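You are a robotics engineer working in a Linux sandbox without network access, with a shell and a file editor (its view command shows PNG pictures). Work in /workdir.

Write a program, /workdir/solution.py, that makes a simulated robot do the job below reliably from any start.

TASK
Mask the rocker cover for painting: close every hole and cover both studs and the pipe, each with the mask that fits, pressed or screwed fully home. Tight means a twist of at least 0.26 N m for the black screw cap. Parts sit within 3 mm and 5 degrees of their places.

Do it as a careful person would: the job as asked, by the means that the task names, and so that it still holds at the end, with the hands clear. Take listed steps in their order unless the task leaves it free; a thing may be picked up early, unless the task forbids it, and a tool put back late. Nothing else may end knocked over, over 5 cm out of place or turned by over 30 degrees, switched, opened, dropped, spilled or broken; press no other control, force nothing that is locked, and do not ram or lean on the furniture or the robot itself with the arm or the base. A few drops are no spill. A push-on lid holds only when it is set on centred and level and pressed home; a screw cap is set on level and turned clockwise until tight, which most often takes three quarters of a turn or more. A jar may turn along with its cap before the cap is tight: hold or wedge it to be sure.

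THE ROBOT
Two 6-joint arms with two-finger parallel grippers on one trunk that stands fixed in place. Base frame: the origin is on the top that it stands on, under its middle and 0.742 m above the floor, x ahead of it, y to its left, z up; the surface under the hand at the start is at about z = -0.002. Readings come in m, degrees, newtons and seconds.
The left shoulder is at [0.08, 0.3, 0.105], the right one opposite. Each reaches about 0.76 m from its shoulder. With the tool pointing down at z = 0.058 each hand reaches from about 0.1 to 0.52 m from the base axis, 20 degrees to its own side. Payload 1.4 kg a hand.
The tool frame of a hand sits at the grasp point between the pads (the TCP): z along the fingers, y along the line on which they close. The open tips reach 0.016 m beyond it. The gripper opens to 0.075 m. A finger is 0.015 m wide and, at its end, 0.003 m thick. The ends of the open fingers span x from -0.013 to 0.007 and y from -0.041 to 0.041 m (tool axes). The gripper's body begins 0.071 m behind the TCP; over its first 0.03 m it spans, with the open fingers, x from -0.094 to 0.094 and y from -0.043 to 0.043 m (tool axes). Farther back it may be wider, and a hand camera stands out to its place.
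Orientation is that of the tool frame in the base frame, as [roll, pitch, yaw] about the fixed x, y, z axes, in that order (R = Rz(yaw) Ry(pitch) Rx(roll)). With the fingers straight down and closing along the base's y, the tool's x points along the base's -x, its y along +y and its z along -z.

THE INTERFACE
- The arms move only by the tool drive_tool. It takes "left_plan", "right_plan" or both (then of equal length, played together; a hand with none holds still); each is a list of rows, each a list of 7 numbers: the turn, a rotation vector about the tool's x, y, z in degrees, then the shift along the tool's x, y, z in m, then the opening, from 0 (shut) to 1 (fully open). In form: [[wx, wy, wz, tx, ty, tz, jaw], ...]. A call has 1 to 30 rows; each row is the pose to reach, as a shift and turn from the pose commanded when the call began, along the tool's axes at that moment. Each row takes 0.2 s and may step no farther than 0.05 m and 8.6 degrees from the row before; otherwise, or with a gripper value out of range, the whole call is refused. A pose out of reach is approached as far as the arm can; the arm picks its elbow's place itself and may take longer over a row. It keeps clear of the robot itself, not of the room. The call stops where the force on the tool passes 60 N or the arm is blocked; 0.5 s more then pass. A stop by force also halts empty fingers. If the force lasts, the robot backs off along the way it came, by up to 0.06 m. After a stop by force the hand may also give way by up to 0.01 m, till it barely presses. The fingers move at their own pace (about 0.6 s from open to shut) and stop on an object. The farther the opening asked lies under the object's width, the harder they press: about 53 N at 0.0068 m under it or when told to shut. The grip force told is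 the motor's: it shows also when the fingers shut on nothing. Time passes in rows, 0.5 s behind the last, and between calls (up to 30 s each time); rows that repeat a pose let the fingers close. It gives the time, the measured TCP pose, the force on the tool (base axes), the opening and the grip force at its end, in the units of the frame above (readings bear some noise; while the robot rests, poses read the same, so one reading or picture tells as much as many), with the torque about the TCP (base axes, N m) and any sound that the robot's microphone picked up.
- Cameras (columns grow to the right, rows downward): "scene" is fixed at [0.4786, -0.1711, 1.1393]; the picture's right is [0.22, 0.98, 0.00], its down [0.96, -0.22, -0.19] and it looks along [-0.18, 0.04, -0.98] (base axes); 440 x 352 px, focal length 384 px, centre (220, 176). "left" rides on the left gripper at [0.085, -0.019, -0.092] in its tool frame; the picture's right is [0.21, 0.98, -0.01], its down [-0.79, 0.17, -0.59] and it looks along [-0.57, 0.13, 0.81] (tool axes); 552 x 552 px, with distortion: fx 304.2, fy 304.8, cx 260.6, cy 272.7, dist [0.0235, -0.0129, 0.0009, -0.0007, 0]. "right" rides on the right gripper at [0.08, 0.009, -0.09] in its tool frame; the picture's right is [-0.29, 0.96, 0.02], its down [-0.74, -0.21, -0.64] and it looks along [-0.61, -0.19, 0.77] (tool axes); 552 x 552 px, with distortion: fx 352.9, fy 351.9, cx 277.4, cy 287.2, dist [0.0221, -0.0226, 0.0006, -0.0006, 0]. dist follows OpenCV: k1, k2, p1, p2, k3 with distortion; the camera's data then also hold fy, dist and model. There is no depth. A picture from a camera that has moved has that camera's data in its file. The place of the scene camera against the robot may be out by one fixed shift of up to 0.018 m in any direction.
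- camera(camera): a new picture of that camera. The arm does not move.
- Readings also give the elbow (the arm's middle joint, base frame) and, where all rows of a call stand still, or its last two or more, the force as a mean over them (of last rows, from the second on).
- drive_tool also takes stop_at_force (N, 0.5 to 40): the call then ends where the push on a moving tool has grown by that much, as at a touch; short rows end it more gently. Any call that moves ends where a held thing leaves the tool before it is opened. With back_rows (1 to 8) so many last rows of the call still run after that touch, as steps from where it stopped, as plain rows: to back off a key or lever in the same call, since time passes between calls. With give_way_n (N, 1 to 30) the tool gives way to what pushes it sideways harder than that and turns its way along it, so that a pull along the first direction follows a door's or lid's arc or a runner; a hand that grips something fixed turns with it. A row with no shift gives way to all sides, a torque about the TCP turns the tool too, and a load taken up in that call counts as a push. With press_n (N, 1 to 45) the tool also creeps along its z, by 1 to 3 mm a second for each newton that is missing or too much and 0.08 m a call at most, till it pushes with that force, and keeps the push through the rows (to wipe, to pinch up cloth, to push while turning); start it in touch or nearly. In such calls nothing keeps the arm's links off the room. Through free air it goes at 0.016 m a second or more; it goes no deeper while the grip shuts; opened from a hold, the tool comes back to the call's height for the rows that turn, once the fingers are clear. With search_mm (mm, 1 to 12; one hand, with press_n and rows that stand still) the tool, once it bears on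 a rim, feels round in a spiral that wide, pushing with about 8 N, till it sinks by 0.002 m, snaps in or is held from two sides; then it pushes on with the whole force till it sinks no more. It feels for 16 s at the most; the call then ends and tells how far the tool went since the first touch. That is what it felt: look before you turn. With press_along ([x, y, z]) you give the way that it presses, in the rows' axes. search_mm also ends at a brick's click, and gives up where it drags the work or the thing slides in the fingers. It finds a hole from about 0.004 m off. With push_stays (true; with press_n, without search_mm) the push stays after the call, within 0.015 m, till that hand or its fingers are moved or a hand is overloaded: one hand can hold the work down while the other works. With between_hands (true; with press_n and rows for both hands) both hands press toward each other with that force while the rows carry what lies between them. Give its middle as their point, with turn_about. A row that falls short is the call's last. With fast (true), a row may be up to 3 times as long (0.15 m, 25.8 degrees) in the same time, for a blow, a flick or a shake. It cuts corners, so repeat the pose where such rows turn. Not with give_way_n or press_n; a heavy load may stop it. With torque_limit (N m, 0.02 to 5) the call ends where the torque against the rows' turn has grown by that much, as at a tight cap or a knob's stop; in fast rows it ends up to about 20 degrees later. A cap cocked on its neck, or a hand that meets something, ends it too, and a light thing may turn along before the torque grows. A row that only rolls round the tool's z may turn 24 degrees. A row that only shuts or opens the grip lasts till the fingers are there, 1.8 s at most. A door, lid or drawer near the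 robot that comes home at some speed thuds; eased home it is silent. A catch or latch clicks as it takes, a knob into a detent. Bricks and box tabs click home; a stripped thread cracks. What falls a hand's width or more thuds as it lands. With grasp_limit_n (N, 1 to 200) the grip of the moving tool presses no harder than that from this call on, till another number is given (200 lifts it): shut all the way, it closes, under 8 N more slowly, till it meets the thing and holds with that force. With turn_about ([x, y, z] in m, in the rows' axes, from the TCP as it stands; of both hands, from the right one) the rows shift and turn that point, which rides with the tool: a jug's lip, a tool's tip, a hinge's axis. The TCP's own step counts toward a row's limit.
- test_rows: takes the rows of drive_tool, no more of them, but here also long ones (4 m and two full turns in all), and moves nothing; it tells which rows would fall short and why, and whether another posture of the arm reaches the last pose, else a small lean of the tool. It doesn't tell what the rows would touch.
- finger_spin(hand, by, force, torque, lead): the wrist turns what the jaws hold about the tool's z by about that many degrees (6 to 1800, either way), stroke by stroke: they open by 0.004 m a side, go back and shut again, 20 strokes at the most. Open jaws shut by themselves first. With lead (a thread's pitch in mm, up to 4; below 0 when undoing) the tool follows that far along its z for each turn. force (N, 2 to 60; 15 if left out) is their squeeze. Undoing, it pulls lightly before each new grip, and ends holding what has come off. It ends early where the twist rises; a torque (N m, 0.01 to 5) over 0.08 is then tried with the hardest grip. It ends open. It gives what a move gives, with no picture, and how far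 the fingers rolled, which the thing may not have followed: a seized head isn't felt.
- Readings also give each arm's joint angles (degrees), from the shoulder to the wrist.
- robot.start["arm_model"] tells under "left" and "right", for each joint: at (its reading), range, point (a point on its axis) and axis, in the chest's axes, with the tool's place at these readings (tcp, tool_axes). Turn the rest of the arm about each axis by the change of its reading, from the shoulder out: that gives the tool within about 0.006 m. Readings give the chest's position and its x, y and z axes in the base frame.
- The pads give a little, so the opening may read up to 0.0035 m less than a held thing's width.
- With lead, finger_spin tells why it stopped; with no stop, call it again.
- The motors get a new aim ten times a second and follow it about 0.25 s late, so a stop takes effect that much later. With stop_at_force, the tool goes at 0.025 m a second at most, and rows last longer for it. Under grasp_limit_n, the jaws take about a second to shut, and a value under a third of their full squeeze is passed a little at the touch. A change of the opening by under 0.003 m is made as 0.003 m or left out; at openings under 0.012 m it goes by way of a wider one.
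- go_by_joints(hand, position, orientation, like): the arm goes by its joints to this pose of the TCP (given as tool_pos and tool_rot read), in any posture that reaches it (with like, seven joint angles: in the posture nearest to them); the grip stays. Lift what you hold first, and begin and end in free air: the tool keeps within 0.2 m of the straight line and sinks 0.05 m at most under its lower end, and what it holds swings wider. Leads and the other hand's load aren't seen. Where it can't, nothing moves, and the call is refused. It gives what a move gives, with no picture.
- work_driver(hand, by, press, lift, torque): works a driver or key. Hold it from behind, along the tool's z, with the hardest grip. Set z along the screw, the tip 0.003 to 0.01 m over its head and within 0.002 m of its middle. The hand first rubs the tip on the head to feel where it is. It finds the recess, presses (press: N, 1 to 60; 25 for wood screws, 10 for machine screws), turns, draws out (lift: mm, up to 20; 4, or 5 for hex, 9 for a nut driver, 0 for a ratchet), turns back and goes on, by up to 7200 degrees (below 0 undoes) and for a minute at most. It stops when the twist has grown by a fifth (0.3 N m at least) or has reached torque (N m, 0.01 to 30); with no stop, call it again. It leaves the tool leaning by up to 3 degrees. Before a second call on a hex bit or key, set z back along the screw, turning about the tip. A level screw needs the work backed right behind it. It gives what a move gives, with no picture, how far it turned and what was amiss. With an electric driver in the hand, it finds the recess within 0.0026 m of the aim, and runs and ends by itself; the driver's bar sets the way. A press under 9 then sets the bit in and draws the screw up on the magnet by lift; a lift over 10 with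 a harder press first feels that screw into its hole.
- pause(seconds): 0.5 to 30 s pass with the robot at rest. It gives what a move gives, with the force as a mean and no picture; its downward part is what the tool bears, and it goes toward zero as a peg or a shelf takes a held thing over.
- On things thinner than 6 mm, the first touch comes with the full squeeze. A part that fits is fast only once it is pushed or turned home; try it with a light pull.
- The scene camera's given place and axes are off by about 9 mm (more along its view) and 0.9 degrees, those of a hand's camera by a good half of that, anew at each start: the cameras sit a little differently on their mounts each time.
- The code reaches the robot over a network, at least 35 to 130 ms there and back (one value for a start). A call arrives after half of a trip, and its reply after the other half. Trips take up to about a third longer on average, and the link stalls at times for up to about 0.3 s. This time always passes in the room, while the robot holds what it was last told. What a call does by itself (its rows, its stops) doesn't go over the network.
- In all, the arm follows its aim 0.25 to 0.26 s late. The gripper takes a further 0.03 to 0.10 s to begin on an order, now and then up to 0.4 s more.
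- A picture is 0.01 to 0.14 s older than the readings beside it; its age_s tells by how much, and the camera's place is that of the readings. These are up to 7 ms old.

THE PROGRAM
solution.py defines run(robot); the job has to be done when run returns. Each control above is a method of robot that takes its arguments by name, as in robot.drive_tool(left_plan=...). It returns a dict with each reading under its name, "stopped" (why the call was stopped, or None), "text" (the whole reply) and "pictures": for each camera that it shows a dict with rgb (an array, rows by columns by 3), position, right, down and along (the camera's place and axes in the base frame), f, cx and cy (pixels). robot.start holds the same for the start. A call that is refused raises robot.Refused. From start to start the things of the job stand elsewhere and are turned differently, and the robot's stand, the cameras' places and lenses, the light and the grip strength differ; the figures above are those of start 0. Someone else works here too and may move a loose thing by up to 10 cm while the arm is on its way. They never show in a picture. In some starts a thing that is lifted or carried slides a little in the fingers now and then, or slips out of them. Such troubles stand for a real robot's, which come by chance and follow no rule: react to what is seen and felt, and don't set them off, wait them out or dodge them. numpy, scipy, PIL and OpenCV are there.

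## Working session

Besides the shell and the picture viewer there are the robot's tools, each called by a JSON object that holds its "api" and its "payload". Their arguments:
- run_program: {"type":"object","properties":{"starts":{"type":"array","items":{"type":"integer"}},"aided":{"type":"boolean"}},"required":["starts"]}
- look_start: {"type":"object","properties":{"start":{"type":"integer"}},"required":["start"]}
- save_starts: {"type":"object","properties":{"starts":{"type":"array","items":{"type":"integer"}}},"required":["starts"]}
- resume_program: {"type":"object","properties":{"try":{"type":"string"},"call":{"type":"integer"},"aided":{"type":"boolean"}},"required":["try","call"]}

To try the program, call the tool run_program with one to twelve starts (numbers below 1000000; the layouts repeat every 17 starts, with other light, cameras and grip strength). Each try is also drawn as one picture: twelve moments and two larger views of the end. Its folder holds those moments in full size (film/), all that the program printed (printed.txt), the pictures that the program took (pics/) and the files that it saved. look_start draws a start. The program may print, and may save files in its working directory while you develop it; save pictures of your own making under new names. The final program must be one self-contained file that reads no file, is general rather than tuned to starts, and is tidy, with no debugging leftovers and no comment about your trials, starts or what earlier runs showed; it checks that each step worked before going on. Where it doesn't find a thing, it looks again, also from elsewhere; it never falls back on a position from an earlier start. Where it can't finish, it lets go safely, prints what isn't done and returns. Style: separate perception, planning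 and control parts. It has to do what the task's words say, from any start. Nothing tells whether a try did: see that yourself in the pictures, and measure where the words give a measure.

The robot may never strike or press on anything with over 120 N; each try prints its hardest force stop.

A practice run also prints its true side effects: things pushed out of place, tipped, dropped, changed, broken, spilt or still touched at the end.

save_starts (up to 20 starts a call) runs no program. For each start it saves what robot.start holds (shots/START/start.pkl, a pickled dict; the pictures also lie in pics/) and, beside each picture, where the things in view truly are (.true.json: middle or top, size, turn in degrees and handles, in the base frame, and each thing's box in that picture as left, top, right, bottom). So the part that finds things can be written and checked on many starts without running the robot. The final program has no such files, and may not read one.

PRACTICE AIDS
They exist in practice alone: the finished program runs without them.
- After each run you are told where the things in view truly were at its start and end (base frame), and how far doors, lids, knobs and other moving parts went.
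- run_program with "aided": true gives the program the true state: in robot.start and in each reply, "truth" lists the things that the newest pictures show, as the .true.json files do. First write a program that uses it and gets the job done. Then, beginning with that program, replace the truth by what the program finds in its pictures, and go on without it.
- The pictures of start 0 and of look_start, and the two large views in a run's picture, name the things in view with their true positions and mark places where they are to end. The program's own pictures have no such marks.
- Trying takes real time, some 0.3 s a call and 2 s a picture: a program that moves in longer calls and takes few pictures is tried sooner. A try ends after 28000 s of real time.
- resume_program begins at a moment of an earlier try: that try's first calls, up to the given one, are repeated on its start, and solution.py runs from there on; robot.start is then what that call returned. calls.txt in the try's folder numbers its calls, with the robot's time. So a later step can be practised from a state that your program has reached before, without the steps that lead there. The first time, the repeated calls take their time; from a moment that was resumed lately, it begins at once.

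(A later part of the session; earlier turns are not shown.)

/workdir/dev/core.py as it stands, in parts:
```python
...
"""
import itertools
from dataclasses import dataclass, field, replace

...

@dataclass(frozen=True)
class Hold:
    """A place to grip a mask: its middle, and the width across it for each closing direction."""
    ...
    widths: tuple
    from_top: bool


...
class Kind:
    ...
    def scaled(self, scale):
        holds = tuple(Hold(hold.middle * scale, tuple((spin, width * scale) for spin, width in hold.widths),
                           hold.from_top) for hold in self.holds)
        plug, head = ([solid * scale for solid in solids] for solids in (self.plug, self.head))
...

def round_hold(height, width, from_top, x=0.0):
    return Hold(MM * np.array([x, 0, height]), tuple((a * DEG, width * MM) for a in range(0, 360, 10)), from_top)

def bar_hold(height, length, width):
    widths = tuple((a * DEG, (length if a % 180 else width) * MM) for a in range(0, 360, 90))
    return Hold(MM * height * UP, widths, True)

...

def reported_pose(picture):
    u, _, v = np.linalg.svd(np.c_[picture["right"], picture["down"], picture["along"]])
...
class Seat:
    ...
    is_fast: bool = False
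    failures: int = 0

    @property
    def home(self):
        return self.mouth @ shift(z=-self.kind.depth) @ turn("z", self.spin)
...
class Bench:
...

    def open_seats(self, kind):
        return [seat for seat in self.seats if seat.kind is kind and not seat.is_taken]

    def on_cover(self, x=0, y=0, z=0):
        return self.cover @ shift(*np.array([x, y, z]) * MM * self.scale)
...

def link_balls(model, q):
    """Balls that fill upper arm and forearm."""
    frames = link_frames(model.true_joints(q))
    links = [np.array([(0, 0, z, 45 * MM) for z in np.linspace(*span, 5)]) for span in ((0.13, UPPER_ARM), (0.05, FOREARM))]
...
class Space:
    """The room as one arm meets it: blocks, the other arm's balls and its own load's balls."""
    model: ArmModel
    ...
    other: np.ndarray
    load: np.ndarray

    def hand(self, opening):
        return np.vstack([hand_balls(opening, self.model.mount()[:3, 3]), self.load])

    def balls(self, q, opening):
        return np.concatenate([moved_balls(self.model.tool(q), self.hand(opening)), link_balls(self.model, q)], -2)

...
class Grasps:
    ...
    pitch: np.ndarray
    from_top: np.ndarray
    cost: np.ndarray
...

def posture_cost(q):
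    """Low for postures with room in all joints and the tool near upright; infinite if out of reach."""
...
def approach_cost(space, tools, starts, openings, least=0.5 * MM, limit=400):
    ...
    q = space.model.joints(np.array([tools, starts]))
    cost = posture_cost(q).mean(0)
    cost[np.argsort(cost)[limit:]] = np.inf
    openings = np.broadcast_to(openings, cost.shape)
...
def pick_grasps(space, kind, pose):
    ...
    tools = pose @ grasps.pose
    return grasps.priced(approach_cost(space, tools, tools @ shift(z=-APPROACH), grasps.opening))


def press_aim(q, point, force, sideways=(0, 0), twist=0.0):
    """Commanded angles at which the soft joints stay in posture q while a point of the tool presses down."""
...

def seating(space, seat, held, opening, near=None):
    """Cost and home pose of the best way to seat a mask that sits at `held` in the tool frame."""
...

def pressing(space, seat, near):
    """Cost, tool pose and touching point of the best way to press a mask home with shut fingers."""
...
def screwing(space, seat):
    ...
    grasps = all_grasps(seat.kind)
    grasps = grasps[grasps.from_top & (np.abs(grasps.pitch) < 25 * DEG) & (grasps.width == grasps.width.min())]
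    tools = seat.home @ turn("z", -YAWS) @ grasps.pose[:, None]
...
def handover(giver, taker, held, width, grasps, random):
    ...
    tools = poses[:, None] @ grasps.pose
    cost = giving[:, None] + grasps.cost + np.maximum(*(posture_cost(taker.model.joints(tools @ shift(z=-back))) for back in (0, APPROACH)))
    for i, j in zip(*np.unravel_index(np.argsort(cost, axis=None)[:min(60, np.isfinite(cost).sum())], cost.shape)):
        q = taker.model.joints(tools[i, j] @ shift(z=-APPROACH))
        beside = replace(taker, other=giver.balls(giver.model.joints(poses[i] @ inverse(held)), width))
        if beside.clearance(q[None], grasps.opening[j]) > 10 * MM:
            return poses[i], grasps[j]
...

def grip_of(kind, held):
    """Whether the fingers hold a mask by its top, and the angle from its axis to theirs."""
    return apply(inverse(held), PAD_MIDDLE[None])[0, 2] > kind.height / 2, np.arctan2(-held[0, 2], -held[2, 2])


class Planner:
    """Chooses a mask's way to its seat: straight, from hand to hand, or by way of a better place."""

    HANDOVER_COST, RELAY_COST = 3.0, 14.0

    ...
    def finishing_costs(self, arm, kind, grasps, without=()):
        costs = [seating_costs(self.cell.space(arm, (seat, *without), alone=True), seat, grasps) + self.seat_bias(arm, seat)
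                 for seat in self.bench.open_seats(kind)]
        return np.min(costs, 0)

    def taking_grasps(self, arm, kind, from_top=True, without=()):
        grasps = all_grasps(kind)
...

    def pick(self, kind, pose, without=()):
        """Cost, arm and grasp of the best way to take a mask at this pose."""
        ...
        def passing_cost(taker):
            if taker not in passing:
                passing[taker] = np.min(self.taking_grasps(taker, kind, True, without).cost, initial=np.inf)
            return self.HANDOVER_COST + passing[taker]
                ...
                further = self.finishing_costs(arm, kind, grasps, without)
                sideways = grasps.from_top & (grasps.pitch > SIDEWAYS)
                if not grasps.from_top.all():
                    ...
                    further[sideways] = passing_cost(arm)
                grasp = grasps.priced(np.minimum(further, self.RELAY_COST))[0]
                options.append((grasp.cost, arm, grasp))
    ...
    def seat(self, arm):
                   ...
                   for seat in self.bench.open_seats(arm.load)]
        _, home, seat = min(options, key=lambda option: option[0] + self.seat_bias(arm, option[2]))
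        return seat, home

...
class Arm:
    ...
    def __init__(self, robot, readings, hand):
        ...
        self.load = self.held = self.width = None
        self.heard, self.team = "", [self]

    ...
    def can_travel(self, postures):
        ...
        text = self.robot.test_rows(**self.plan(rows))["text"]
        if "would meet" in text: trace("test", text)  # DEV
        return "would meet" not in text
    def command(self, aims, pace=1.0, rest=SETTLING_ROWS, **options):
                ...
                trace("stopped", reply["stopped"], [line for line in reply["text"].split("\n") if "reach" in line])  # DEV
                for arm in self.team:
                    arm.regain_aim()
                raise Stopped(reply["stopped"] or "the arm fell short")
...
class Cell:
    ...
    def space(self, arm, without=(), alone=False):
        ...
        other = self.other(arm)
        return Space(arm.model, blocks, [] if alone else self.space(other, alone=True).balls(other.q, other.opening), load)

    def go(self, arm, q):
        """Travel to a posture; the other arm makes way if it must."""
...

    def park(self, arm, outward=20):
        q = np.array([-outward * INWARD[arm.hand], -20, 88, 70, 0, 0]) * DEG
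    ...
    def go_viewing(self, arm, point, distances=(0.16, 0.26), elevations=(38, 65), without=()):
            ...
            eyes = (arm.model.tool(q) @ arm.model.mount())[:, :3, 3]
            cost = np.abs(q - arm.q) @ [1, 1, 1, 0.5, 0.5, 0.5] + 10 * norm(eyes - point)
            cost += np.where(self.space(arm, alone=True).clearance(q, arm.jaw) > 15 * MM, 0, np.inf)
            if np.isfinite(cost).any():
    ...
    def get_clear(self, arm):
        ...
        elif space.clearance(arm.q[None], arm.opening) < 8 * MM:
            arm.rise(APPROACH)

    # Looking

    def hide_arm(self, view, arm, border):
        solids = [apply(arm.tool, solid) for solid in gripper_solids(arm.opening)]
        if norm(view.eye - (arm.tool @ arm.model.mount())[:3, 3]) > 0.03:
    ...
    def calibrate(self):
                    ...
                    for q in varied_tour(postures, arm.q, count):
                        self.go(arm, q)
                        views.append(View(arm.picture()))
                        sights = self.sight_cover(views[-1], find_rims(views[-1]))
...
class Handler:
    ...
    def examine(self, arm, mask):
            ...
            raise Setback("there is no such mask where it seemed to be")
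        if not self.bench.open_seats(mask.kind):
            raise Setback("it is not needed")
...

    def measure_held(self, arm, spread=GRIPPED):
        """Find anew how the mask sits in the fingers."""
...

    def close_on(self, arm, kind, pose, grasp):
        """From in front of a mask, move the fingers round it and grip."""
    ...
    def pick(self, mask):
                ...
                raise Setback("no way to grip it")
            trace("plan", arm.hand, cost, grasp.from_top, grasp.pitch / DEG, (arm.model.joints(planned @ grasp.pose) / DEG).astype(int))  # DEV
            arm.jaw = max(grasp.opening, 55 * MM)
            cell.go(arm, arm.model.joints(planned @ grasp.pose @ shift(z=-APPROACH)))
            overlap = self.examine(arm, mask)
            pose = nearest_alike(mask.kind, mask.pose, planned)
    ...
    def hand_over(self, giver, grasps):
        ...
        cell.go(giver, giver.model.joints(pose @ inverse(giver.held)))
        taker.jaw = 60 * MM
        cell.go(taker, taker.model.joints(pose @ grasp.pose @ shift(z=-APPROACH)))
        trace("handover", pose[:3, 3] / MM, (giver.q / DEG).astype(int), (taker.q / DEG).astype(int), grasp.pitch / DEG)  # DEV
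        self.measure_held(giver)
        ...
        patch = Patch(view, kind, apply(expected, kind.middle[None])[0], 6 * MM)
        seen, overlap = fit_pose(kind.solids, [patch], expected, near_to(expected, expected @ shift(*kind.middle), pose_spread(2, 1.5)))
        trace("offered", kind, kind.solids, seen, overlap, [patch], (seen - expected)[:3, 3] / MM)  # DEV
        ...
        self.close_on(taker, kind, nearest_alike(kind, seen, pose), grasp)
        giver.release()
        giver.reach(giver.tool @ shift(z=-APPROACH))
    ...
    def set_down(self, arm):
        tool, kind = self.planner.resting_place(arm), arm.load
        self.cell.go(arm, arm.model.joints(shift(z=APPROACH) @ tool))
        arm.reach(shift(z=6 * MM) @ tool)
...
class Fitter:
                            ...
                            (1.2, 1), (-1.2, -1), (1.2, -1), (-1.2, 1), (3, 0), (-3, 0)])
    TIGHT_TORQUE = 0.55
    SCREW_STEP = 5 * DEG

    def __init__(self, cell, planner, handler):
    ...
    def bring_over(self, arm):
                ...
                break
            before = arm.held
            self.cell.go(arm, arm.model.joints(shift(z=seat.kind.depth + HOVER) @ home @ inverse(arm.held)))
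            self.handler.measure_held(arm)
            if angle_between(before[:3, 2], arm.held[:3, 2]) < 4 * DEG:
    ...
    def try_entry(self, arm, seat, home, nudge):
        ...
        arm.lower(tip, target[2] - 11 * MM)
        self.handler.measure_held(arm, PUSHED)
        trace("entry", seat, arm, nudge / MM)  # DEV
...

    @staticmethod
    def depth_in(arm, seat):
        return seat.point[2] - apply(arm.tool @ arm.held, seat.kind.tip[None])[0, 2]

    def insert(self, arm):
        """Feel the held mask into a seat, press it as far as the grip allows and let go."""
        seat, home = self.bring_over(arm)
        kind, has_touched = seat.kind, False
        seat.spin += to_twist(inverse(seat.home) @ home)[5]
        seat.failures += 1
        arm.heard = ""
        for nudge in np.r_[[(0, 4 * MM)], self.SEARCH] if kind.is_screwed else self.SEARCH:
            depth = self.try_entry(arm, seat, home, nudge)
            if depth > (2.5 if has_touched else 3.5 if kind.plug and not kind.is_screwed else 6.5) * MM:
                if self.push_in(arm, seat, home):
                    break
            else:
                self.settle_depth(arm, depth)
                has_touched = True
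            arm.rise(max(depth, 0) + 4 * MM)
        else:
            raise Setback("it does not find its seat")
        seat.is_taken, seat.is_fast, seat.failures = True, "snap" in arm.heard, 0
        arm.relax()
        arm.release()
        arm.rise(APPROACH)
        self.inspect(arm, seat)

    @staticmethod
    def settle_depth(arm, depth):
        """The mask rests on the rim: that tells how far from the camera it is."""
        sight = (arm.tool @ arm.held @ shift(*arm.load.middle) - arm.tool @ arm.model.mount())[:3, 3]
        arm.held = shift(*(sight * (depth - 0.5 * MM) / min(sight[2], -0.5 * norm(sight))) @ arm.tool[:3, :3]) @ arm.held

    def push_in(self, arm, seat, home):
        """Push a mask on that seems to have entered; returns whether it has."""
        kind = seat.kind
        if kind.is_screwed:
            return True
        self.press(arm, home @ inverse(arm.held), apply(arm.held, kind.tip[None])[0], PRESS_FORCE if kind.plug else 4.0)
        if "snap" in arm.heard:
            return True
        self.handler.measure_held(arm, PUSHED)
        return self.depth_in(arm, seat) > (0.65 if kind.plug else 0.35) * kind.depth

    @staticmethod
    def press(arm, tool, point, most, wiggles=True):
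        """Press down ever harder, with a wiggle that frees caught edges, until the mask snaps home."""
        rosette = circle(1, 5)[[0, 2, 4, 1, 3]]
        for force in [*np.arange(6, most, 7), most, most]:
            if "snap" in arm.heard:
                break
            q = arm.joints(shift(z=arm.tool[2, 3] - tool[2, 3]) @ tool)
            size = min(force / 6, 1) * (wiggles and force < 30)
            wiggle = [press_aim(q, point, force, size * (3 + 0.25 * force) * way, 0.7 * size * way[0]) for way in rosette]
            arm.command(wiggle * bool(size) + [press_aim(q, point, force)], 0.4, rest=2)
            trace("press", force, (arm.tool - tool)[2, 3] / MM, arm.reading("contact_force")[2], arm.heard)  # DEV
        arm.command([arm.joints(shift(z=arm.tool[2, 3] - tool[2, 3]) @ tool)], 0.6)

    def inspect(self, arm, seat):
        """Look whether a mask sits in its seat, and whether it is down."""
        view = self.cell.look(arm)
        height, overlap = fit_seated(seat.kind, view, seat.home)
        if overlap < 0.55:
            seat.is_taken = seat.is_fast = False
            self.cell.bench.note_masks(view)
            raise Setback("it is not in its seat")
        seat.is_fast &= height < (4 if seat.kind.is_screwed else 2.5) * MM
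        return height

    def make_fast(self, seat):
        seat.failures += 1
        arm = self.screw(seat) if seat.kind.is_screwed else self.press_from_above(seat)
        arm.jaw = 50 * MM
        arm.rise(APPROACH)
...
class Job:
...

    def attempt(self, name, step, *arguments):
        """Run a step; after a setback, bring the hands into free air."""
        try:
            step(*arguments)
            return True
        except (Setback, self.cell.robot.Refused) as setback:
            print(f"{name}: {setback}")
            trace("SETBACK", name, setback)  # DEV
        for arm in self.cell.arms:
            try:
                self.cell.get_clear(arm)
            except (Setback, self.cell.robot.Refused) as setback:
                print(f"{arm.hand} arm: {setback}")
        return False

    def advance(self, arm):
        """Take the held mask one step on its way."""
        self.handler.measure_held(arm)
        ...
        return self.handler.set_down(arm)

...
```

{"api": "run_program", "payload": {"starts": [0,2,3,6], "aided": true}}

```text
start 0: the program ran to its end; ended at 31 s after 446 calls; force stops 0; side effects: none; picture: runs/020_start0/film.png
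truly, at the start (base frame, m): blue bung middle [0.585, -0.381, 0.017], turned -116.0 degrees; blue bung middle [0.201, -0.465, 0.017], turned 77.0 degrees; blue bung middle [0.374, 0.296, 0.017], turned -54.0 degrees; blue bung middle [0.464, 0.235, 0.017], turned -74.0 degrees; yellow bung middle [0.441, -0.514, 0.025], turned 136.0 degrees; yellow bung middle [0.5, -0.144, 0.008], turned 76.0 degrees; yellow bung middle [0.499, -0.275, 0.007], turned 26.0 degrees; yellow bung middle [0.251, 0.058, 0.011], turned 103.0 degrees; green stud cap middle [0.371, -0.442, 0.034], turned 142.0 degrees; green stud cap middle [0.276, 0.223, 0.034], turned -140.0 degrees; red pipe cap middle [0.337, 0.207, 0.037], turned -1.0 degrees; black screw cap middle [0.407, -0.634, 0.015], turned -171.0 degrees; orange sensor mask middle [0.244, 0.305, 0.014], turned 166.0 degrees; mask board middle [0.384, -0.516, 0.01], turned 111.0 degrees; mask board middle [0.302, 0.173, 0.01], turned 88.0 degrees; rocker cover middle [0.346, -0.165, 0.044], turned 100.0 degrees
truly, at the end (base frame, m): blue bung middle [0.585, -0.381, 0.017], turned -116.0 degrees; blue bung middle [0.374, 0.296, 0.017], turned -54.0 degrees; blue bung middle [0.464, 0.235, 0.017], turned -74.0 degrees; yellow bung middle [0.441, -0.514, 0.025], turned 136.0 degrees; yellow bung middle [0.5, -0.144, 0.008], turned 76.0 degrees; yellow bung middle [0.499, -0.275, 0.007], turned 26.0 degrees; yellow bung middle [0.251, 0.058, 0.011], turned 103.0 degrees; green stud cap middle [0.371, -0.442, 0.034], turned 142.0 degrees; green stud cap middle [0.276, 0.223, 0.034], turned -140.0 degrees; red pipe cap middle [0.337, 0.207, 0.037], turned -1.0 degrees; black screw cap middle [0.407, -0.634, 0.015], turned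 -171.0 degrees; orange sensor mask middle [0.244, 0.305, 0.014], turned 166.0 degrees; mask board middle [0.384, -0.516, 0.01], turned 111.0 degrees; rocker cover middle [0.346, -0.165, 0.044], turned 100.0 degrees; mask board middle [0.302, 0.173, 0.01], turned 88.0 degrees
440 6858.5622301101685 6931.830159187317

start 2: the program ran to its end; ended at 44 s after 446 calls; force stops 0; side effects: none; picture: runs/020_start2/film.png
truly, at the start (base frame, m): blue bung middle [0.222, -0.498, 0.011], turned 102.0 degrees; blue bung middle [0.607, -0.457, 0.011], turned -56.0 degrees; blue bung middle [0.126, 0.183, 0.011], turned 97.0 degrees; blue bung middle [0.576, 0.116, 0.011], turned 171.0 degrees; yellow bung middle [0.496, -0.196, 0.002], turned -37.0 degrees; yellow bung middle [0.195, 0.208, 0.002], turned 125.0 degrees; yellow bung middle [0.505, -0.331, 0.002], turned 110.0 degrees; yellow bung middle [0.229, 0.039, 0.002], turned 175.0 degrees; green stud cap middle [0.355, 0.345, 0.027], turned 35.0 degrees; green stud cap middle [0.345, -0.316, 0.027], turned -169.0 degrees; red pipe cap middle [0.41, -0.327, 0.03], turned 155.0 degrees; black screw cap middle [0.212, -0.292, 0.009], turned 13.0 degrees; orange sensor mask middle [0.36, 0.428, 0.008], turned -136.0 degrees; mask board middle [0.353, 0.309, 0.005], turned 93.0 degrees; mask board middle [0.363, -0.37, 0.005], turned 82.0 degrees; rocker cover middle [0.354, -0.047, 0.036], turned 90.0 degrees
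truly, at the end (base frame, m): blue bung middle [0.222, -0.498, 0.011], turned 102.0 degrees; blue bung middle [0.607, -0.457, 0.011], turned -56.0 degrees; blue bung middle [0.126, 0.183, 0.011], turned 97.0 degrees; blue bung middle [0.576, 0.116, 0.011], turned 171.0 degrees; yellow bung middle [0.496, -0.196, 0.002], turned -37.0 degrees; yellow bung middle [0.195, 0.208, 0.002], turned 125.0 degrees; yellow bung middle [0.505, -0.331, 0.002], turned 110.0 degrees; yellow bung middle [0.229, 0.039, 0.002], turned 175.0 degrees; green stud cap middle [0.355, 0.345, 0.027], turned 35.0 degrees; green stud cap middle [0.345, -0.316, 0.027], turned -169.0 degrees; red pipe cap middle [0.41, -0.327, 0.03], turned 155.0 degrees; black screw cap middle [0.212, -0.292, 0.009], turned 13.0 degrees; orange sensor mask middle [0.36, 0.428, 0.008], turned -136.0 degrees; mask board middle [0.363, -0.37, 0.005], turned 82.0 degrees; mask board middle [0.353, 0.309, 0.005], turned 93.0 degrees; rocker cover middle [0.354, -0.047, 0.036], turned 90.0 degrees
440 6859.047213077545 6938.853136062622

start 3: the program ran to its end; ended at 35 s after 446 calls; force stops 0; side effects: none; picture: runs/020_start3/film.png
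truly, at the start (base frame, m): blue bung middle [0.191, -0.038, 0.01], turned -10.0 degrees; blue bung middle [0.34, -0.379, 0.01], turned 156.0 degrees; blue bung middle [0.219, 0.218, 0.01], turned 6.0 degrees; blue bung middle [0.209, 0.438, 0.01], turned 142.0 degrees; yellow bung middle [0.477, -0.14, 0.001], turned 23.0 degrees; yellow bung middle [0.481, 0.564, 0.001], turned 137.0 degrees; yellow bung middle [0.465, -0.362, 0.001], turned -132.0 degrees; yellow bung middle [0.483, 0.51, 0.001], turned 151.0 degrees; green stud cap middle [0.415, -0.204, 0.025], turned -166.0 degrees; green stud cap middle [0.432, 0.47, 0.025], turned -148.0 degrees; red pipe cap middle [0.482, 0.434, 0.028], turned -99.0 degrees; black screw cap middle [0.485, -0.083, 0.008], turned 158.0 degrees; orange sensor mask middle [0.597, 0.203, 0.007], turned 81.0 degrees; mask board middle [0.428, -0.263, 0.004], turned 86.0 degrees; mask board middle [0.419, 0.412, 0.004], turned 78.0 degrees; rocker cover middle [0.37, 0.108, 0.034], turned 82.0 degrees
truly, at the end (base frame, m): blue bung middle [0.191, -0.038, 0.01], turned -10.0 degrees; blue bung middle [0.34, -0.379, 0.01], turned 156.0 degrees; blue bung middle [0.219, 0.218, 0.01], turned 6.0 degrees; blue bung middle [0.209, 0.438, 0.01], turned 142.0 degrees; yellow bung middle [0.477, -0.14, 0.001], turned 23.0 degrees; yellow bung middle [0.481, 0.564, 0.001], turned 137.0 degrees; yellow bung middle [0.465, -0.362, 0.001], turned -132.0 degrees; yellow bung middle [0.483, 0.51, 0.001], turned 151.0 degrees; green stud cap middle [0.432, 0.47, 0.025], turned -148.0 degrees; red pipe cap middle [0.482, 0.434, 0.028], turned -99.0 degrees; black screw cap middle [0.485, -0.083, 0.008], turned 158.0 degrees; orange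 sensor mask middle [0.597, 0.203, 0.007], turned 81.0 degrees; mask board middle [0.419, 0.412, 0.004], turned 78.0 degrees; mask board middle [0.428, -0.263, 0.004], turned 86.0 degrees; rocker cover middle [0.37, 0.108, 0.034], turned 82.0 degrees
440 6859.530636548996 6934.893470287323

start 6: the program ran to its end; ended at 36 s after 446 calls; force stops 0; side effects: none; picture: runs/020_start6/film.png
truly, at the start (base frame, m): blue bung middle [0.099, -0.139, 0.012], turned -95.0 degrees; blue bung middle [0.122, -0.22, 0.012], turned -128.0 degrees; blue bung middle [0.147, 0.176, 0.012], turned -73.0 degrees; blue bung middle [0.472, 0.263, 0.012], turned -87.0 degrees; yellow bung middle [0.366, -0.431, 0.003], turned -135.0 degrees; yellow bung middle [0.292, 0.467, 0.003], turned 117.0 degrees; yellow bung middle [0.209, -0.351, 0.003], turned -166.0 degrees; yellow bung middle [0.341, 0.255, 0.003], turned -11.0 degrees; green stud cap middle [0.324, -0.285, 0.027], turned -61.0 degrees; green stud cap middle [0.333, 0.374, 0.027], turned 145.0 degrees; red pipe cap middle [0.364, 0.401, 0.03], turned -25.0 degrees; black screw cap middle [0.45, -0.406, 0.01], turned 119.0 degrees; orange sensor mask middle [0.523, 0.175, 0.009], turned -129.0 degrees; mask board middle [0.329, 0.347, 0.006], turned 92.0 degrees; mask board middle [0.325, -0.348, 0.006], turned 95.0 degrees; rocker cover middle [0.32, -0.012, 0.036], turned 90.0 degrees
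truly, at the end (base frame, m): blue bung middle [0.099, -0.139, 0.012], turned -95.0 degrees; blue bung middle [0.122, -0.22, 0.012], turned -128.0 degrees; blue bung middle [0.147, 0.176, 0.012], turned -73.0 degrees; blue bung middle [0.472, 0.263, 0.012], turned -87.0 degrees; yellow bung middle [0.209, -0.351, 0.003], turned -166.0 degrees; yellow bung middle [0.341, 0.255, 0.003], turned -11.0 degrees; green stud cap middle [0.333, 0.374, 0.027], turned 145.0 degrees; red pipe cap middle [0.364, 0.401, 0.03], turned -25.0 degrees; black screw cap middle [0.45, -0.406, 0.01], turned 119.0 degrees; orange sensor mask middle [0.523, 0.175, 0.009], turned -129.0 degrees; mask board middle [0.329, 0.347, 0.006], turned 92.0 degrees; mask board middle [0.325, -0.348, 0.006], turned 95.0 degrees
440 6859.437038183212 6931.477930545807
```

```bash
cd /workdir && cat > tmp/g.py <<'E'
import sys,re,glob,collections; sys.path.insert(0,'/workdir/dev')
from lab import *
D=sum([pickle.load(open(f,'rb')) for f in sorted(glob.glob('runs/020*/guard.pkl'))],[])
print(collections.Counter(re.sub(r'[-\d.,\[\] ]+',' ',t.split('(')[1].split(';')[0]) if '(' in t else t[:40] for _,_,t,_ in D).most_common(8))
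X=[]
for h,rows,t,m in D:
    k=re.search(r'\(row (\d+): the arm would meet ([^;]*)',t)
    if k and 'body' in k[2]:
        n=int(k[1])-1
        if n>0: X+=[(h,rows[n],1,m),(h,rows[n-1],0,m)]
    elif 'short' not in t: X+=[(h,rows[-1],0,m),(h,rows[-6],0,m)]
pickle.dump(X,open('tmp/guard.pkl','wb'))
out=[]
for h,q,y,m in X:
    M=ArmModel(ARM_ROOTS[h],m); M.USUAL=0*M.USUAL; sp=Space(M,stand_blocks(ARM_ROOTS.values()),[],np.zeros((0,4))); b=sp.balls(q,.075); hb=b[:-10]
    d=corner_distance(*block_distances(sp.blocks,b))-b[:,3:]
    g=dict(plate=d[:-10,:2].min(),foot=d[:-10,2:4].min(),trunk=d[:,4:].min(),upper=ball_gaps(hb,b[-10:-5]),fore=ball_gaps(hb[-1:],b[-5:])+.0)
    out.append((y,*[v/MM for v in g.values()]))
out=np.array(out); print(len(out),out[:,0].sum()); names=list(g)
w=out[:,1:].argmin(1); mn=out[:,1:].min(1)
for i,n in enumerate(names):
    print(n,[(lo,int(((w==i)&(mn>=lo)&(mn<lo+10)&(out[:,0]==1)).sum()),int(((w==i)&(mn>=lo)&(mn<lo+10)).sum())) for lo in range(-20,80,10)])
E
python tmp/g.py
```

```text
[('every row is in reach', 1038), ("row : the arm would meet the robot's body", 547), ('row : joint at its end ', 90), ('row : the arm would meet the other arm', 83), ("row : the arm can't take that pose from this posture", 2)]
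3170 547.0
plate [(-20, 0, 0), (-10, 1, 1), (0, 5, 14), (10, 12, 28), (20, 7, 29), (30, 4, 18), (40, 0, 4), (50, 1, 8), (60, 0, 6), (70, 0, 4)]
foot [(-20, 0, 0), (-10, 5, 15), (0, 24, 74), (10, 61, 185), (20, 24, 150), (30, 6, 113), (40, 1, 118), (50, 2, 78), (60, 0, 68), (70, 0, 44)]
trunk [(-20, 47, 105), (-10, 35, 130), (0, 13, 116), (10, 7, 107), (20, 5, 94), (30, 4, 87), (40, 4, 61), (50, 1, 34), (60, 0, 31), (70, 0, 38)]
upper [(-20, 1, 2), (-10, 15, 41), (0, 13, 49), (10, 10, 80), (20, 5, 75), (30, 1, 65), (40, 0, 59), (50, 0, 17), (60, 0, 6), (70, 0, 4)]
fore [(-20, 0, 0), (-10, 0, 0), (0, 0, 2), (10, 0, 12), (20, 0, 21), (30, 0, 28), (40, 1, 35), (50, 0, 43), (60, 0, 38), (70, 0, 36)]
```

```bash
cd /workdir && cat > tmp/g2.py <<'E'
import sys,re,glob,collections; sys.path.insert(0,'/workdir/dev')
from lab import *
from scipy.optimize import minimize
X=pickle.load(open('tmp/guard.pkl','rb')); q=np.array([x[1] for x in X]); y=np.array([x[2] for x in X]); side=np.array([INWARD[x[0]] for x in X]); eye=np.array([x[3][:3,3] for x in X])/MM
F=link_frames(q); T=F[-1].copy(); T[:,:3,3]/=MM; S=F[0][:,:3,3]/MM; El=F[1][:,:3,3]/MM
def seg(P,a,b):
    d=(b-a)[:,None]; t=np.clip(((P-a[:,None])*d).sum(-1)/(d*d).sum(-1),0,1); return norm(P-a[:,None]-t[...,None]*d)
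def gaps(p):
    L=np.array([[p[0],0,p[1]],[p[3],p[4],p[5]],[p[3],-p[4],p[5]],[p[7],0,p[8]]]); r=np.array([p[2],p[6],p[6],p[9],p[10]])
    P=np.concatenate([apply(T,L),np.einsum('nij,nj->ni',T[:,:3,:3],eye+[p[11],0,p[12]])[:,None]+T[:,None,:3,3]],1)
    foot=corner_distance(corner_distance(abs(P[...,0]-p[19])-p[13],abs(P[...,1])-p[14]),P[...,2]-p[15])
    trunk=norm(P[...,:2]-np.c_[0*side+p[16],300*side][:,None])-p[17]
    upper=seg(P,S,El)-p[18]
    plate=corner_distance(corner_distance(abs(P[...,0])-p[20],abs(P[...,1])-p[21]),P[...,2]-p[22])
    return np.stack([foot,trunk,upper,plate],1)-r
def loss(p):
    g=gaps(p).min((1,2)); return np.log(1+np.log1p(np.exp(np.clip((2*y-1)*g/2,-50,50)))).sum()+((p-p0)**2).sum()/3000
p0=np.array([0,-20,30, -44,20,-70,45, -44,-160,45, 30,0,0, 60,60,0, -65,30, 45,0, 40,105,-85.])
best=None; rng=np.random.default_rng(0)
for k in range(4):
    r=minimize(loss,p0+rng.normal(0,8*bool(k),len(p0)),method='L-BFGS-B',options=dict(eps=.05,maxiter=100)); g=gaps(r.x); m=g.min((1,2))
    print(round(r.fun),((m<0)!=y).sum(),((m>6)&(y==1)).sum(),((m<-6)&(y==0)).sum(),r.x.round().astype(int)); print('  ',collections.Counter(map(int,g[y==1].reshape(-1,20).argmin(1))).most_common(8))
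E
time python tmp/g2.py
```

```text
799 402 181 93 [   1   17   27  -33   15  -62   57  -46 -181   35   14    1  -16   27   73  -14 -105   29   44   -9   33  104  -52]
   [(5, 87), (6, 79), (7, 73), (14, 65), (8, 61), (11, 39), (9, 31), (12, 25)]
799 407 182 89 [   1   17   28  -33   13  -63   58  -45 -180   36   13    3  -13   25   70   -3 -105   29   43   -5   34  106  -54]
   [(5, 89), (6, 78), (7, 71), (8, 62), (14, 58), (11, 36), (9, 31), (15, 25)]
800 402 172 95 [  -2   10   24  -32   14  -62   49  -50 -187   22    4    5  -17   51   71  -16 -110   42   52   -9   30  126  -56]
   [(5, 99), (6, 71), (7, 70), (14, 62), (8, 58), (11, 44), (9, 30), (12, 26)]
799 402 177 90 [  -1   19   25  -33   12  -62   58  -49 -188   29   13    3  -17   38   68  -18 -107   32   45   -1   21  108  -50]
   [(5, 86), (6, 79), (7, 76), (14, 65), (8, 58), (11, 44), (9, 31), (12, 26)]
real	0m35.765s
user	0m56.720s
sys	0m0.056s
```

```bash
cd /workdir && cat > tmp/e.py <<'E'
import sys; sys.path.insert(0,'/workdir/dev')
from ed import *
# models
sub('src/10_models.py','''@dataclass(frozen=True)
class Hold:''','''# A mask is gripped across its top, across its foot, or lengthwise by both ends.
TOP, FOOT, ENDS = range(3)


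@dataclass(frozen=True)
class Hold:''')
sub('src/10_models.py','    from_top: bool\n','    part: int\n')
sub('src/10_models.py','hold.from_top) for hold','hold.part) for hold')
sub('src/10_models.py','width, from_top, x=0.0','width, part, x=0.0')
sub('src/10_models.py','range(0, 360, 10)), from_top)','range(0, 360, 10)), part)')
sub('src/10_models.py','widths, True)','widths, TOP)')
s=open('/workdir/src/10_models.py').read()
import re
s=re.sub(r'(round_hold\([\d., ]+)True',r'\1TOP',s); s=re.sub(r'(round_hold\([\d., ]+)False',r'\1FOOT',s); open('/workdir/src/10_models.py','w').write(s)
# planning
sub('src/30_planning.py','''

def link_balls''','''

class Barred(Setback):
    """There is no way to a posture; a new plan will avoid it."""


def link_balls''')
sub('src/30_planning.py','''    """The room as one arm meets it: blocks, the other arm's balls and its own load's balls."""''','''    """The room as one arm meets it: blocks, the other arm's and its load's balls, barred postures."""''')
sub('src/30_planning.py','''    load: np.ndarray

''','''    load: np.ndarray
    barred: list

    def bar_cost(self, q):
        return sum((8 * np.exp(-(norm((q - each) * [1, 1, 1, 1, 1, 0.5]) / (16 * DEG)) ** 2) for each in self.barred), 0 * q[..., 0])

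''')
# grasps
between('src/35_grasps.py','    from_top: np.ndarray','def posture_cost','''    part: np.ndarray
    opening: np.ndarray
    cost: np.ndarray

    def __getitem__(self, index):
        return Grasps(*(values[index] for values in vars(self).values()))

    def priced(self, cost):
        """Those that stay possible with this further cost, cheapest first."""
        total = self.cost + cost
        return replace(self, cost=total)[np.argsort(total)[:np.isfinite(total).sum()]]


def all_grasps(kind):
    rows, pad = [], shift(*-PAD_MIDDLE)
    for hold in kind.holds:
        for (spin, width), pitch in itertools.product(hold.widths, PITCHES):
            pose = shift(*hold.middle) @ turn("z", spin) @ turn("y", np.pi * (hold.part == TOP) - pitch) @ pad
            cost = 1.5 * pitch ** 2 if hold.part == TOP else 0.5 * (pitch - 80 * DEG) ** 2
            rows.append((pose, width, spin, pitch, hold.part, width + 2 * FINGER_GAP, cost + (width > hold.widths[0][1])))
    for spin, side in itertools.product(YAWS, (-1, 1)):
        pose = shift(*kind.middle + kind.tip) @ turn("z", spin) @ turn("x", side * np.pi / 2) @ pad
        rows.append((pose, kind.height, spin, 0.0, ENDS, kind.height + 2 * FINGER_GAP, 0.0))
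    return Grasps(*map(np.array, zip(*rows)))


''')
sub('src/35_grasps.py','    cost = posture_cost(q).mean(0)\n','    cost = posture_cost(q).mean(0) + np.nan_to_num(space.bar_cost(q[1]))\n')
between('src/35_grasps.py','''    return grasps.priced(approach_cost(space, tools, tools @ shift(z=-APPROACH), grasps.opening))''','def press_aim','''    wide, narrow = (approach_cost(space, tools, tools @ shift(z=-APPROACH), grasps.opening - less) for less in (0, FINGER_GAP))
    is_tight = narrow + 2.5 < wide
    return replace(grasps, opening=grasps.opening - FINGER_GAP * is_tight).priced(np.minimum(wide, narrow + 2.5))


''')
between('src/35_grasps.py','def seating(','def pressing','''def press_limit(q, point):
    """The hardest push that the arm can give in this posture."""
    forces = np.arange(PRESS_FORCE + 1)
    aims = q + np.outer(forces, press_aim(q, point, 1.0) - q)
    return np.max(forces[(joint_room(aims) > 0) & (np.abs(aims - q).max(1) < 27 * DEG)], initial=0)


def seating(space, seat, held, opening, near=None):
    """Cost and home pose of the best way to seat a mask that sits at `held` in the tool frame."""
    homes = seat.home @ turn("z", YAWS[:1] if seat.kind.is_keyed and opening else YAWS)
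    tools = homes @ inverse(held)
    q = space.model.joints(tools)
    cost = approach_cost(space, tools, shift(z=seat.kind.depth + HOVER) @ tools, opening, limit=20)
    for index in np.flatnonzero(np.isfinite(cost)):
        cost[index] += 0.12 * (PRESS_FORCE - press_limit(q[index], held[:3, 3]))
        cost[index] += 0.0 if near is None else 0.3 * norm(q[index] - near)
    return cost.min(), homes[cost.argmin()] if np.isfinite(cost.min()) else None


def seating_costs(space, seat, grasps):
    """Cost of seating a mask with each of these grasps."""
    costs = {}
    keys = list(zip(grasps.part, grasps.pitch, grasps.spin * (not seat.kind.is_round)))
    for index, key in enumerate(keys):
        if key[0] == TOP and key[1] < SIDEWAYS and key not in costs:
            costs[key] = seating(space, seat, inverse(grasps.pose[index]), grasps.width[index] + 2 * FINGER_GAP)[0]
    return np.array([costs.get(key, np.inf) for key in keys])


''')
sub('src/35_grasps.py','grasps[grasps.from_top & (np.abs','grasps[(grasps.part == TOP) & (np.abs')
sub('src/35_grasps.py','''    cost = giving[:, None] + grasps.cost + np.maximum(*(posture_cost(taker.model.joints(tools @ shift(z=-back))) for back in (0, APPROACH)))
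''','''    ends, starts = (taker.model.joints(tools @ shift(z=-back)) for back in (0, APPROACH))
    cost = giving[:, None] + grasps.cost + np.maximum(posture_cost(ends), posture_cost(starts)) + np.nan_to_num(taker.bar_cost(starts))
''')
sub('src/35_grasps.py','''        q = taker.model.joints(tools[i, j] @ shift(z=-APPROACH))
''','')
sub('src/35_grasps.py','beside.clearance(q[None], grasps','beside.clearance(starts[i, j][None], grasps')
between('src/35_grasps.py','def grip_of','class Planner','''def grip_of(kind, held):
    """The part by which the fingers hold a mask, and the angle from its axis to theirs."""
    if abs(held[1, 2]) > 0.7:
        return ENDS, 0.0
    is_high = apply(inverse(held), PAD_MIDDLE[None])[0, 2] > kind.height / 2
    return TOP if is_high else FOOT, np.arctan2(-held[0, 2], -held[2, 2])


''')
sub('src/35_grasps.py','''for seat in self.bench.open_seats(kind)]
        return np.min(costs, 0)''','''for seat in self.bench.open_seats(kind, without)]
        return np.min([np.full(len(grasps.cost), np.inf), *costs], 0)''')
between('src/35_grasps.py','    def taking_grasps','    def pick(','''    def taking_grasps(self, arm, kind, part=TOP, without=()):
        grasps = all_grasps(kind)
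        grasps = grasps[grasps.part == part]
        return grasps.priced(self.finishing_costs(arm, kind, grasps, without) if part == TOP else 0.0)

''')
sub('src/35_grasps.py','taker, kind, True, without','taker, kind, TOP, without')
between('src/35_grasps.py','                sideways = grasps.from_top','                grasp = grasps.priced(np.min','''                sideways = (grasps.part == TOP) & (grasps.pitch > SIDEWAYS)
                for is_passed, taker in ((grasps.part == FOOT, self.cell.other(arm)), (sideways, arm)):
                    if is_passed.any():
                        further[is_passed] = passing_cost(taker)
''')
sub('src/35_grasps.py','''option[2]))
        return seat, home''','''option[2]), default=(0, None, None))
        return seat, home''')
# bench
between('src/27_bench.py','    def open_seats','    def on_cover','''    def open_seats(self, kind, without=()):
        """The empty seats of a kind on which no other mask lies."""
        strays = [mask for mask in self.masks if mask.pose is not None and mask.oddness < LIKELY and mask not in without]
        return [seat for seat in self.seats if seat.kind is kind and not seat.is_taken
                and all(norm((mask.point - seat.point)[:2]) > 20 * MM for mask in strays)]

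    def unseat(self, seat):
        """From now on, count the mask in this seat as a loose one."""
        seat.is_taken = seat.is_fast = False
        mask = Mask(seat.kind, seat.head, apply(seat.seen, np.vstack(seat.kind.head))[:, 2].min(), 0.0, -0.5)
        mask.set_pose(seat.seen)
        self.masks.append(mask)

''')
sub('src/27_bench.py','''    failures: int = 0

    @property
    def home''','''    seen: np.ndarray = None
    failures: int = 0

    @property
    def height(self):
        """How far above home its mask stood when last seen."""
        return self.seen[2, 3] - self.home[2, 3]

    @property
    def tilt(self):
        return angle_between(self.seen[:3, 2], UP)

    @property
    def home''')
# control
sub('src/40_control.py','self.heard, self.team = "", [self]','self.heard, self.team, self.barred = "", [self], []')
sub('src/40_control.py','if "would meet" in text: trace("test", text)','if "would meet" in text: trace("test", text[text.index("(") + 1:][:75])')
sub('src/40_control.py','''                for arm in self.team:
''','''                if "left the tool" in (reply["stopped"] or ""):
                    self.load = None
                for arm in self.team:
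''')
# cell
sub('src/50_task.py','other.opening), load)','other.opening), load, arm.barred)')
between('src/50_task.py','    def go(self','    def park','''    def go(self, arm, q, *onward):
        """Travel to a posture from which the arm can go onward; the other arm makes way if it must."""
        opening, other = max(arm.jaw, arm.opening), self.other(arm)
        space = self.space(arm)
        if other.load is None and ball_gaps(space.balls(np.linspace(arm.q, q, 12)[3:], opening), space.other).min() < 80 * MM:
            self.park(other)
        self.travel(arm, q, *onward)

    def travel(self, arm, q, *onward):
        arm.correction = np.eye(4)
        for route in itertools.islice(self.space(arm).routes(arm.q, q, max(arm.jaw, arm.opening), self.random), 8):
            if arm.can_travel([*route, *onward]):
                return arm.travel(route)
        arm.barred.append(q)
        raise Barred("no free way")

    def approach(self, arm, start, tool, opening=None):
        """Travel to the start of a short move to a tool pose. Empty fingers open as wide as there is room."""
        q = arm.model.joints(np.array([start, tool]))
        if not np.isfinite(q).all():
            raise Setback("out of reach")
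        if opening is not None:
            wider = [each for each in (40 * MM, 55 * MM) if self.space(arm).clearance(q[:1], each) > 5 * MM]
            arm.jaw = max([opening, *wider])
        self.go(arm, *q)

''')
sub('src/50_task.py','+ 10 * norm(eyes - point)\n','+ 10 * norm(eyes - point) + space.bar_cost(q)\n')
sub('src/50_task.py','''            arm.rise(APPROACH)

''','''            arm.rise(APPROACH)
        if arm.load is None and arm.jaw == 0:
            arm.set_jaw(40 * MM, grasp_limit_n=200)
            self.look(arm)

''')
sub('src/50_task.py','''                        self.go(arm, q)
                        views''','''                        with contextlib.suppress(Setback):
                            self.go(arm, q)
                        views''')
sub('src/00_geometry.py','import itertools\n','import contextlib\nimport itertools\n')
E
python tmp/e.py && cat > tmp/e2.py <<'E'
import sys; sys.path.insert(0,'/workdir/dev')
from ed import *
f='src/55_job.py'
sub(f,'self.bench.open_seats(mask.kind):','self.bench.open_seats(mask.kind, self.bench.masks):')
between(f,'    def measure_held','    def close_on','''    def measure_held(self, arm, is_pushed=False):
        """Find anew how the mask sits in the fingers."""
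        if arm.opening < 0.3 * arm.width:
            raise Setback("it has slipped out of the fingers")
        view = self.cell.look(arm, past_other_hand=True)
        view.slack = 0.05 * MM
        arm.held = inverse(arm.tool) @ fit_held(arm.load, view, arm.tool, arm.held, arm.opening, is_pushed).pose

''')
sub(f,'grasp.from_top','grasp.part, grasp.opening / MM')
sub(f,'''            arm.jaw = max(grasp.opening, 55 * MM)
            cell.go(arm, arm.model.joints(planned @ grasp.pose @ shift(z=-APPROACH)))
''','''            cell.approach(arm, planned @ grasp.pose @ shift(z=-APPROACH), planned @ grasp.pose, grasp.opening)
''')
sub(f,'''        taker.jaw = 60 * MM
        cell.go(taker, taker.model.joints(pose @ grasp.pose @ shift(z=-APPROACH)))
''','''        taker.jaw = 55 * MM
        cell.approach(taker, pose @ grasp.pose @ shift(z=-APPROACH), pose @ grasp.pose)
''')
between(f,'        seen, overlap = fit_pose(','        giver.release()','''        shape = held_shape(kind, giver.held, giver.opening)
        fit = fit_pose(shape, [patch], expected, near_to(expected, expected @ shift(*kind.middle), pose_spread(2, 1.5)))
        trace("offered", kind, shape, fit, [patch], (fit.pose - expected)[:3, 3] / MM)  # DEV
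        if fit.overlap < 0.4 or angle_between(fit.pose[:3, 2], pose[:3, 2]) > 15 * DEG:
            raise Setback("it is not offered as planned")
        self.close_on(taker, kind, nearest_alike(kind, fit.pose, pose), grasp)
''')
sub(f,'self.cell.go(arm, arm.model.joints(shift(z=APPROACH) @ tool))','self.cell.approach(arm, shift(z=APPROACH) @ tool, tool)')
sub(f,'''    TIGHT_TORQUE = 0.55
    SCREW_STEP = 5 * DEG
''','''    TIGHT_TORQUE = 0.45
''')
sub(f,'''            before = arm.held
            self.cell.go(arm, arm.model.joints(shift(z=seat.kind.depth + HOVER) @ home @ inverse(arm.held)))
''','''            before, tool = arm.held, home @ inverse(arm.held)
            self.cell.approach(arm, shift(z=seat.kind.depth + HOVER) @ tool, tool)
''')
sub(f,'measure_held(arm, PUSHED)','measure_held(arm, is_pushed=True)',2)
between(f,'    def insert(','    @staticmethod\n    def settle_depth','''    def insert(self, arm):
        """Feel the held mask into a seat, press it as far as the grip allows and let go."""
        seat, home = self.bring_over(arm)
        kind, axis, has_touched = seat.kind, arm.held[:3, 2], False
        seat.spin += to_twist(inverse(seat.home) @ home)[5]
        seat.failures += 1
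        arm.heard = ""
        for nudge in np.r_[[(0, 4 * MM)], self.SEARCH] if kind.is_screwed else self.SEARCH:
            depth = self.try_entry(arm, seat, home, nudge)
            if depth > (2.5 if has_touched else 3.0 if kind.plug and not kind.is_screwed else 6.5) * MM:
                if self.push_in(arm, seat, home):
                    break
            else:
                self.settle_depth(arm, depth)
                has_touched = True
            arm.rise(max(depth, 0) + 4 * MM)
            if angle_between(axis, arm.held[:3, 2]) > 10 * DEG:
                raise Setback("it has turned in the fingers")
        else:
            raise Setback("it does not find its seat")
        seat.is_taken, seat.seen = True, home
        arm.relax()
        arm.release()
        seat.is_fast = "snap" in arm.heard
        arm.rise(APPROACH)
        self.inspect(arm, seat)

''')
between(f,'    def push_in(','    @staticmethod\n    def grip_bar','''    def push_in(self, arm, seat, home):
        """Push a mask on that seems to have entered; returns whether it has."""
        kind = seat.kind
        if kind.is_screwed:
            return True
        tool, tip = home @ inverse(arm.held), apply(arm.held, kind.tip[None])[0]
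        self.press(arm, tool, tip, self.PLUG_PUSHES if kind.plug else self.CAP_PUSHES)
        if "snap" in arm.heard:
            return True
        self.handler.measure_held(arm, is_pushed=True)
        return self.depth_in(arm, seat) > 0.35 * kind.depth

    @staticmethod
    def press(arm, tool, point, pushes):
        """Give these pushes, each with a wiggle that frees caught edges, until the mask snaps home."""
        for force, wiggle in pushes:
            if "snap" in arm.heard:
                break
            q = arm.joints(shift(z=arm.tool[2, 3] - tool[2, 3]) @ tool)
            force = min(force, press_limit(q, point))
            aims = [press_aim(q, point, force, wiggle * way, 0.1 * wiggle * way[0]) for way in circle(1, 4) if wiggle]
            arm.command([*aims, press_aim(q, point, force)], 0.6, rest=1)
            trace("press", force, (arm.tool - tool)[2, 3] / MM, arm.heard)  # DEV
        arm.command([arm.joints(shift(z=arm.tool[2, 3] - tool[2, 3]) @ tool)], 0.6)

    def inspect(self, arm, seat):
        """Look whether a mask sits straight in its seat, and whether it is down."""
        view = self.cell.look(arm)
        fit = fit_seated(seat.kind, view, seat.home)
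        seat.seen = fit.pose
        seat.is_fast &= seat.height < 3 * MM
        if fit.overlap < 0.55 or seat.tilt > (12 if seat.is_fast or not seat.kind.plug else 8) * DEG:
            self.cell.bench.unseat(seat)
            self.cell.bench.note_masks(view)
            raise Setback("it does not sit straight in its seat")

    def make_fast(self, seat):
        arm = self.screw(seat) if seat.kind.is_screwed else self.press_from_above(seat)
        arm.jaw = 50 * MM
        arm.rise(APPROACH)
        self.inspect(arm, seat)

    def press_from_above(self, seat):
        cell = self.cell
        _, tool, touch, arm = min(((*pressing(cell.space(arm, (seat,), alone=True), seat, arm.q), arm) for arm in cell.arms),
                                  key=lambda option: option[0])
        if tool is None:
            raise Setback("no way to press it")
        arm.jaw, arm.heard = 0.0, ""
        cell.approach(arm, shift(z=seat.kind.depth + HOVER) @ tool, tool)
        self.inspect(arm, seat)
        top = apply(tool, touch[None])[0]
        arm.reach(shift(z=seat.height + 6 * MM) @ tool)
        arm.trim(touch, top + seat.height * UP, jacobian(arm.q, touch)[:3, 1], 0.8 * MM)
        arm.lower(touch, top[2] - 4 * MM)
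        self.press(arm, shift(*(arm.place_of(touch) - top)[:2]) @ tool, touch, self.STRAIGHT_PUSHES)
        seat.is_fast = "snap" in arm.heard
        arm.rise(8 * MM)
        return arm

    def screw(self, seat):
        """Turn the cap clockwise, stroke by stroke, until the twist has grown well beyond tight."""
        cell, torques, turned = self.cell, [0.05], 0.0
        arm = max(cell.arms, key=lambda arm: screwing(cell.space(arm, (seat,), alone=True), seat)[2])
        arm.width = seat.kind.holds[0].widths[0][1]
        while not seat.is_fast:
            tool, stroke, _ = screwing(cell.space(arm, (seat,), alone=True), seat)
            if stroke == 0 or turned > 7 * np.pi:
                raise Setback("it can't be turned tight")
            arm.jaw = arm.width + 3 * FINGER_GAP
            cell.approach(arm, arm.raised(tool, 30 * MM), tool)
            self.inspect(arm, seat)
            tool = shift(z=np.clip(seat.height, 0, 7 * MM) + 1 * MM) @ tool
            self.grip_bar(arm, tool)
            turned += self.turn_cap(arm, seat, tool, stroke, torques)
            arm.relax()
            arm.release()
            arm.rise(22 * MM)
        return arm

    def turn_cap(self, arm, seat, tool, stroke, torques):
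        """One stroke, in steps that shorten as the twist grows over that of the free cap; returns its angle."""
        axis, spin = apply(inverse(tool), seat.point[None])[0], seat.spin
        angle, step = 0.0, 3 * DEG
        while angle < stroke and not seat.is_fast:
            angle = min(angle + step, stroke)
            goal = turned_about(shift(z=arm.tool[2, 3] - tool[2, 3]) @ tool, seat.point, -angle * UP)
            arm.command([press_aim(arm.joints(goal), axis, 6.0)], rest=0)
            seat.spin = spin - angle + to_twist(arm.tool @ inverse(goal))[5]
            torque = arm.reading("wrist_torque")[2]
            twist = torque - max(np.median(torques), 0)
            torques.append(min(torque, 0.3))
            trace("screw", angle / DEG, torque, arm.heard) if twist > 0.06 or angle == stroke else 0  # DEV
            seat.is_fast = twist > self.TIGHT_TORQUE
            step = 3 * DEG if twist > 0.1 else min(2 * step, (7.5 if seat.height < 2.5 * MM else 15) * DEG)
        return angle

''')
sub(f,'''    TIGHT_TORQUE = 0.45
''','''    # Pushes as force and sideways wiggle, in newtons.
    STRAIGHT_PUSHES = [(force, 0) for force in (13, 20, 27, 34, 41, PRESS_FORCE, PRESS_FORCE)]
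    PLUG_PUSHES = [(6, 3), (12, 4), *STRAIGHT_PUSHES[1:], (20, 7), (27, 9), (34, 9), *STRAIGHT_PUSHES[-3:]]
    CAP_PUSHES = [(4, 2), (4, 2)]
    TIGHT_TORQUE = 0.45
''')
between(f,'    def attempt(','    def report','''    def attempt(self, name, step, *arguments):
        """Run a step, planning anew where a way is barred. After a setback, bring the hands into free air."""
        for plans_left in reversed(range(10)):
            try:
                step(*arguments)
                return True
            except (Setback, self.cell.robot.Refused) as setback:
                trace("SETBACK", name, setback)  # DEV
                if not (plans_left and isinstance(setback, Barred)):
                    print(f"{name}: {setback}")
                    break
        for arm in self.cell.arms:
            with contextlib.suppress(Setback, self.cell.robot.Refused):
                self.cell.get_clear(arm)
        return False

    def advance(self, arm):
        """Take the held mask one step on its way."""
        self.handler.measure_held(arm)
        kind, other = arm.load, self.cell.other(arm)
        part, pitch = grip_of(kind, arm.held)
        if part == TOP and abs(pitch) < SIDEWAYS:
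            if self.planner.seat(arm)[1] is not None:
                return self.fitter.insert(arm)
        elif part != ENDS and len(self.planner.taking_grasps(arm if part == TOP else other, kind).cost):
            return self.handler.hand_over(arm, self.planner.taking_grasps(other, kind, FOOT if part == TOP else TOP))
        return self.handler.set_down(arm)

    def deliver(self):
        """Empty the hands: into a seat if it can be done, and else onto the bench."""
        steps = [self.advance] * 6 + [self.handler.set_down] * 6 + [Arm.release] * 2
        while steps and any(arm.load for arm in self.cell.arms):
            arm = next(arm for arm in self.cell.arms if arm.load)
            del steps[:1 if self.attempt(arm.load.name, steps[0], arm) else 2]

    def secure(self):
        """Make fast what has been put in; what will not go home is to be taken out again."""
        for seat in self.bench.seats:
            for _ in range(3 if seat.kind.is_screwed else 2):
                if seat.is_taken and not seat.is_fast:
                    self.attempt(seat.kind.name, self.fitter.make_fast, seat)
            if seat.is_taken and not seat.is_fast and seat.failures < 3:
                self.bench.unseat(seat)

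    def next_mask(self, patience):
        colours = {seat.kind.colour for seat in self.bench.seats if not seat.is_taken}
        masks = [mask for mask in self.bench.masks if mask.kind.colour in colours and mask.oddness + 0.5 * mask.failures < patience]
        return min(masks, key=lambda mask: (self.bench.kinds.index(mask.kind), mask.oddness + mask.failures), default=None)

    def work(self):
        """Fit masks until all seats are taken; the longer the search, the less likely ones are tried."""
        searches, patience = self.cell.searches(), LIKELY
        for _ in range(90):
            taken = sum(seat.is_taken for seat in self.bench.seats)
            if taken == len(self.bench.seats):
                return
            mask = self.next_mask(patience)
            if mask is None:
                search = next(searches, None)
                if search is None:
                    return
                trace("search", search[1])  # DEV
                self.attempt("search", *search)
                patience += 0.1
                continue
            mask.failures += 1
            trace("next", mask.kind.name, mask.point / MM, mask.oddness, mask.failures)  # DEV
            self.attempt(mask.kind.name, self.handler.pick, mask)
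            self.deliver()
            self.secure()
            if sum(seat.is_taken for seat in self.bench.seats) > taken:
                searches, patience = self.cell.searches(), LIKELY

''')
E
python tmp/e2.py && sh dev/build.sh && cd dev && python -c "import core" && grep -n "from_top\|outline(" core.py
```

```text
(no output)
```

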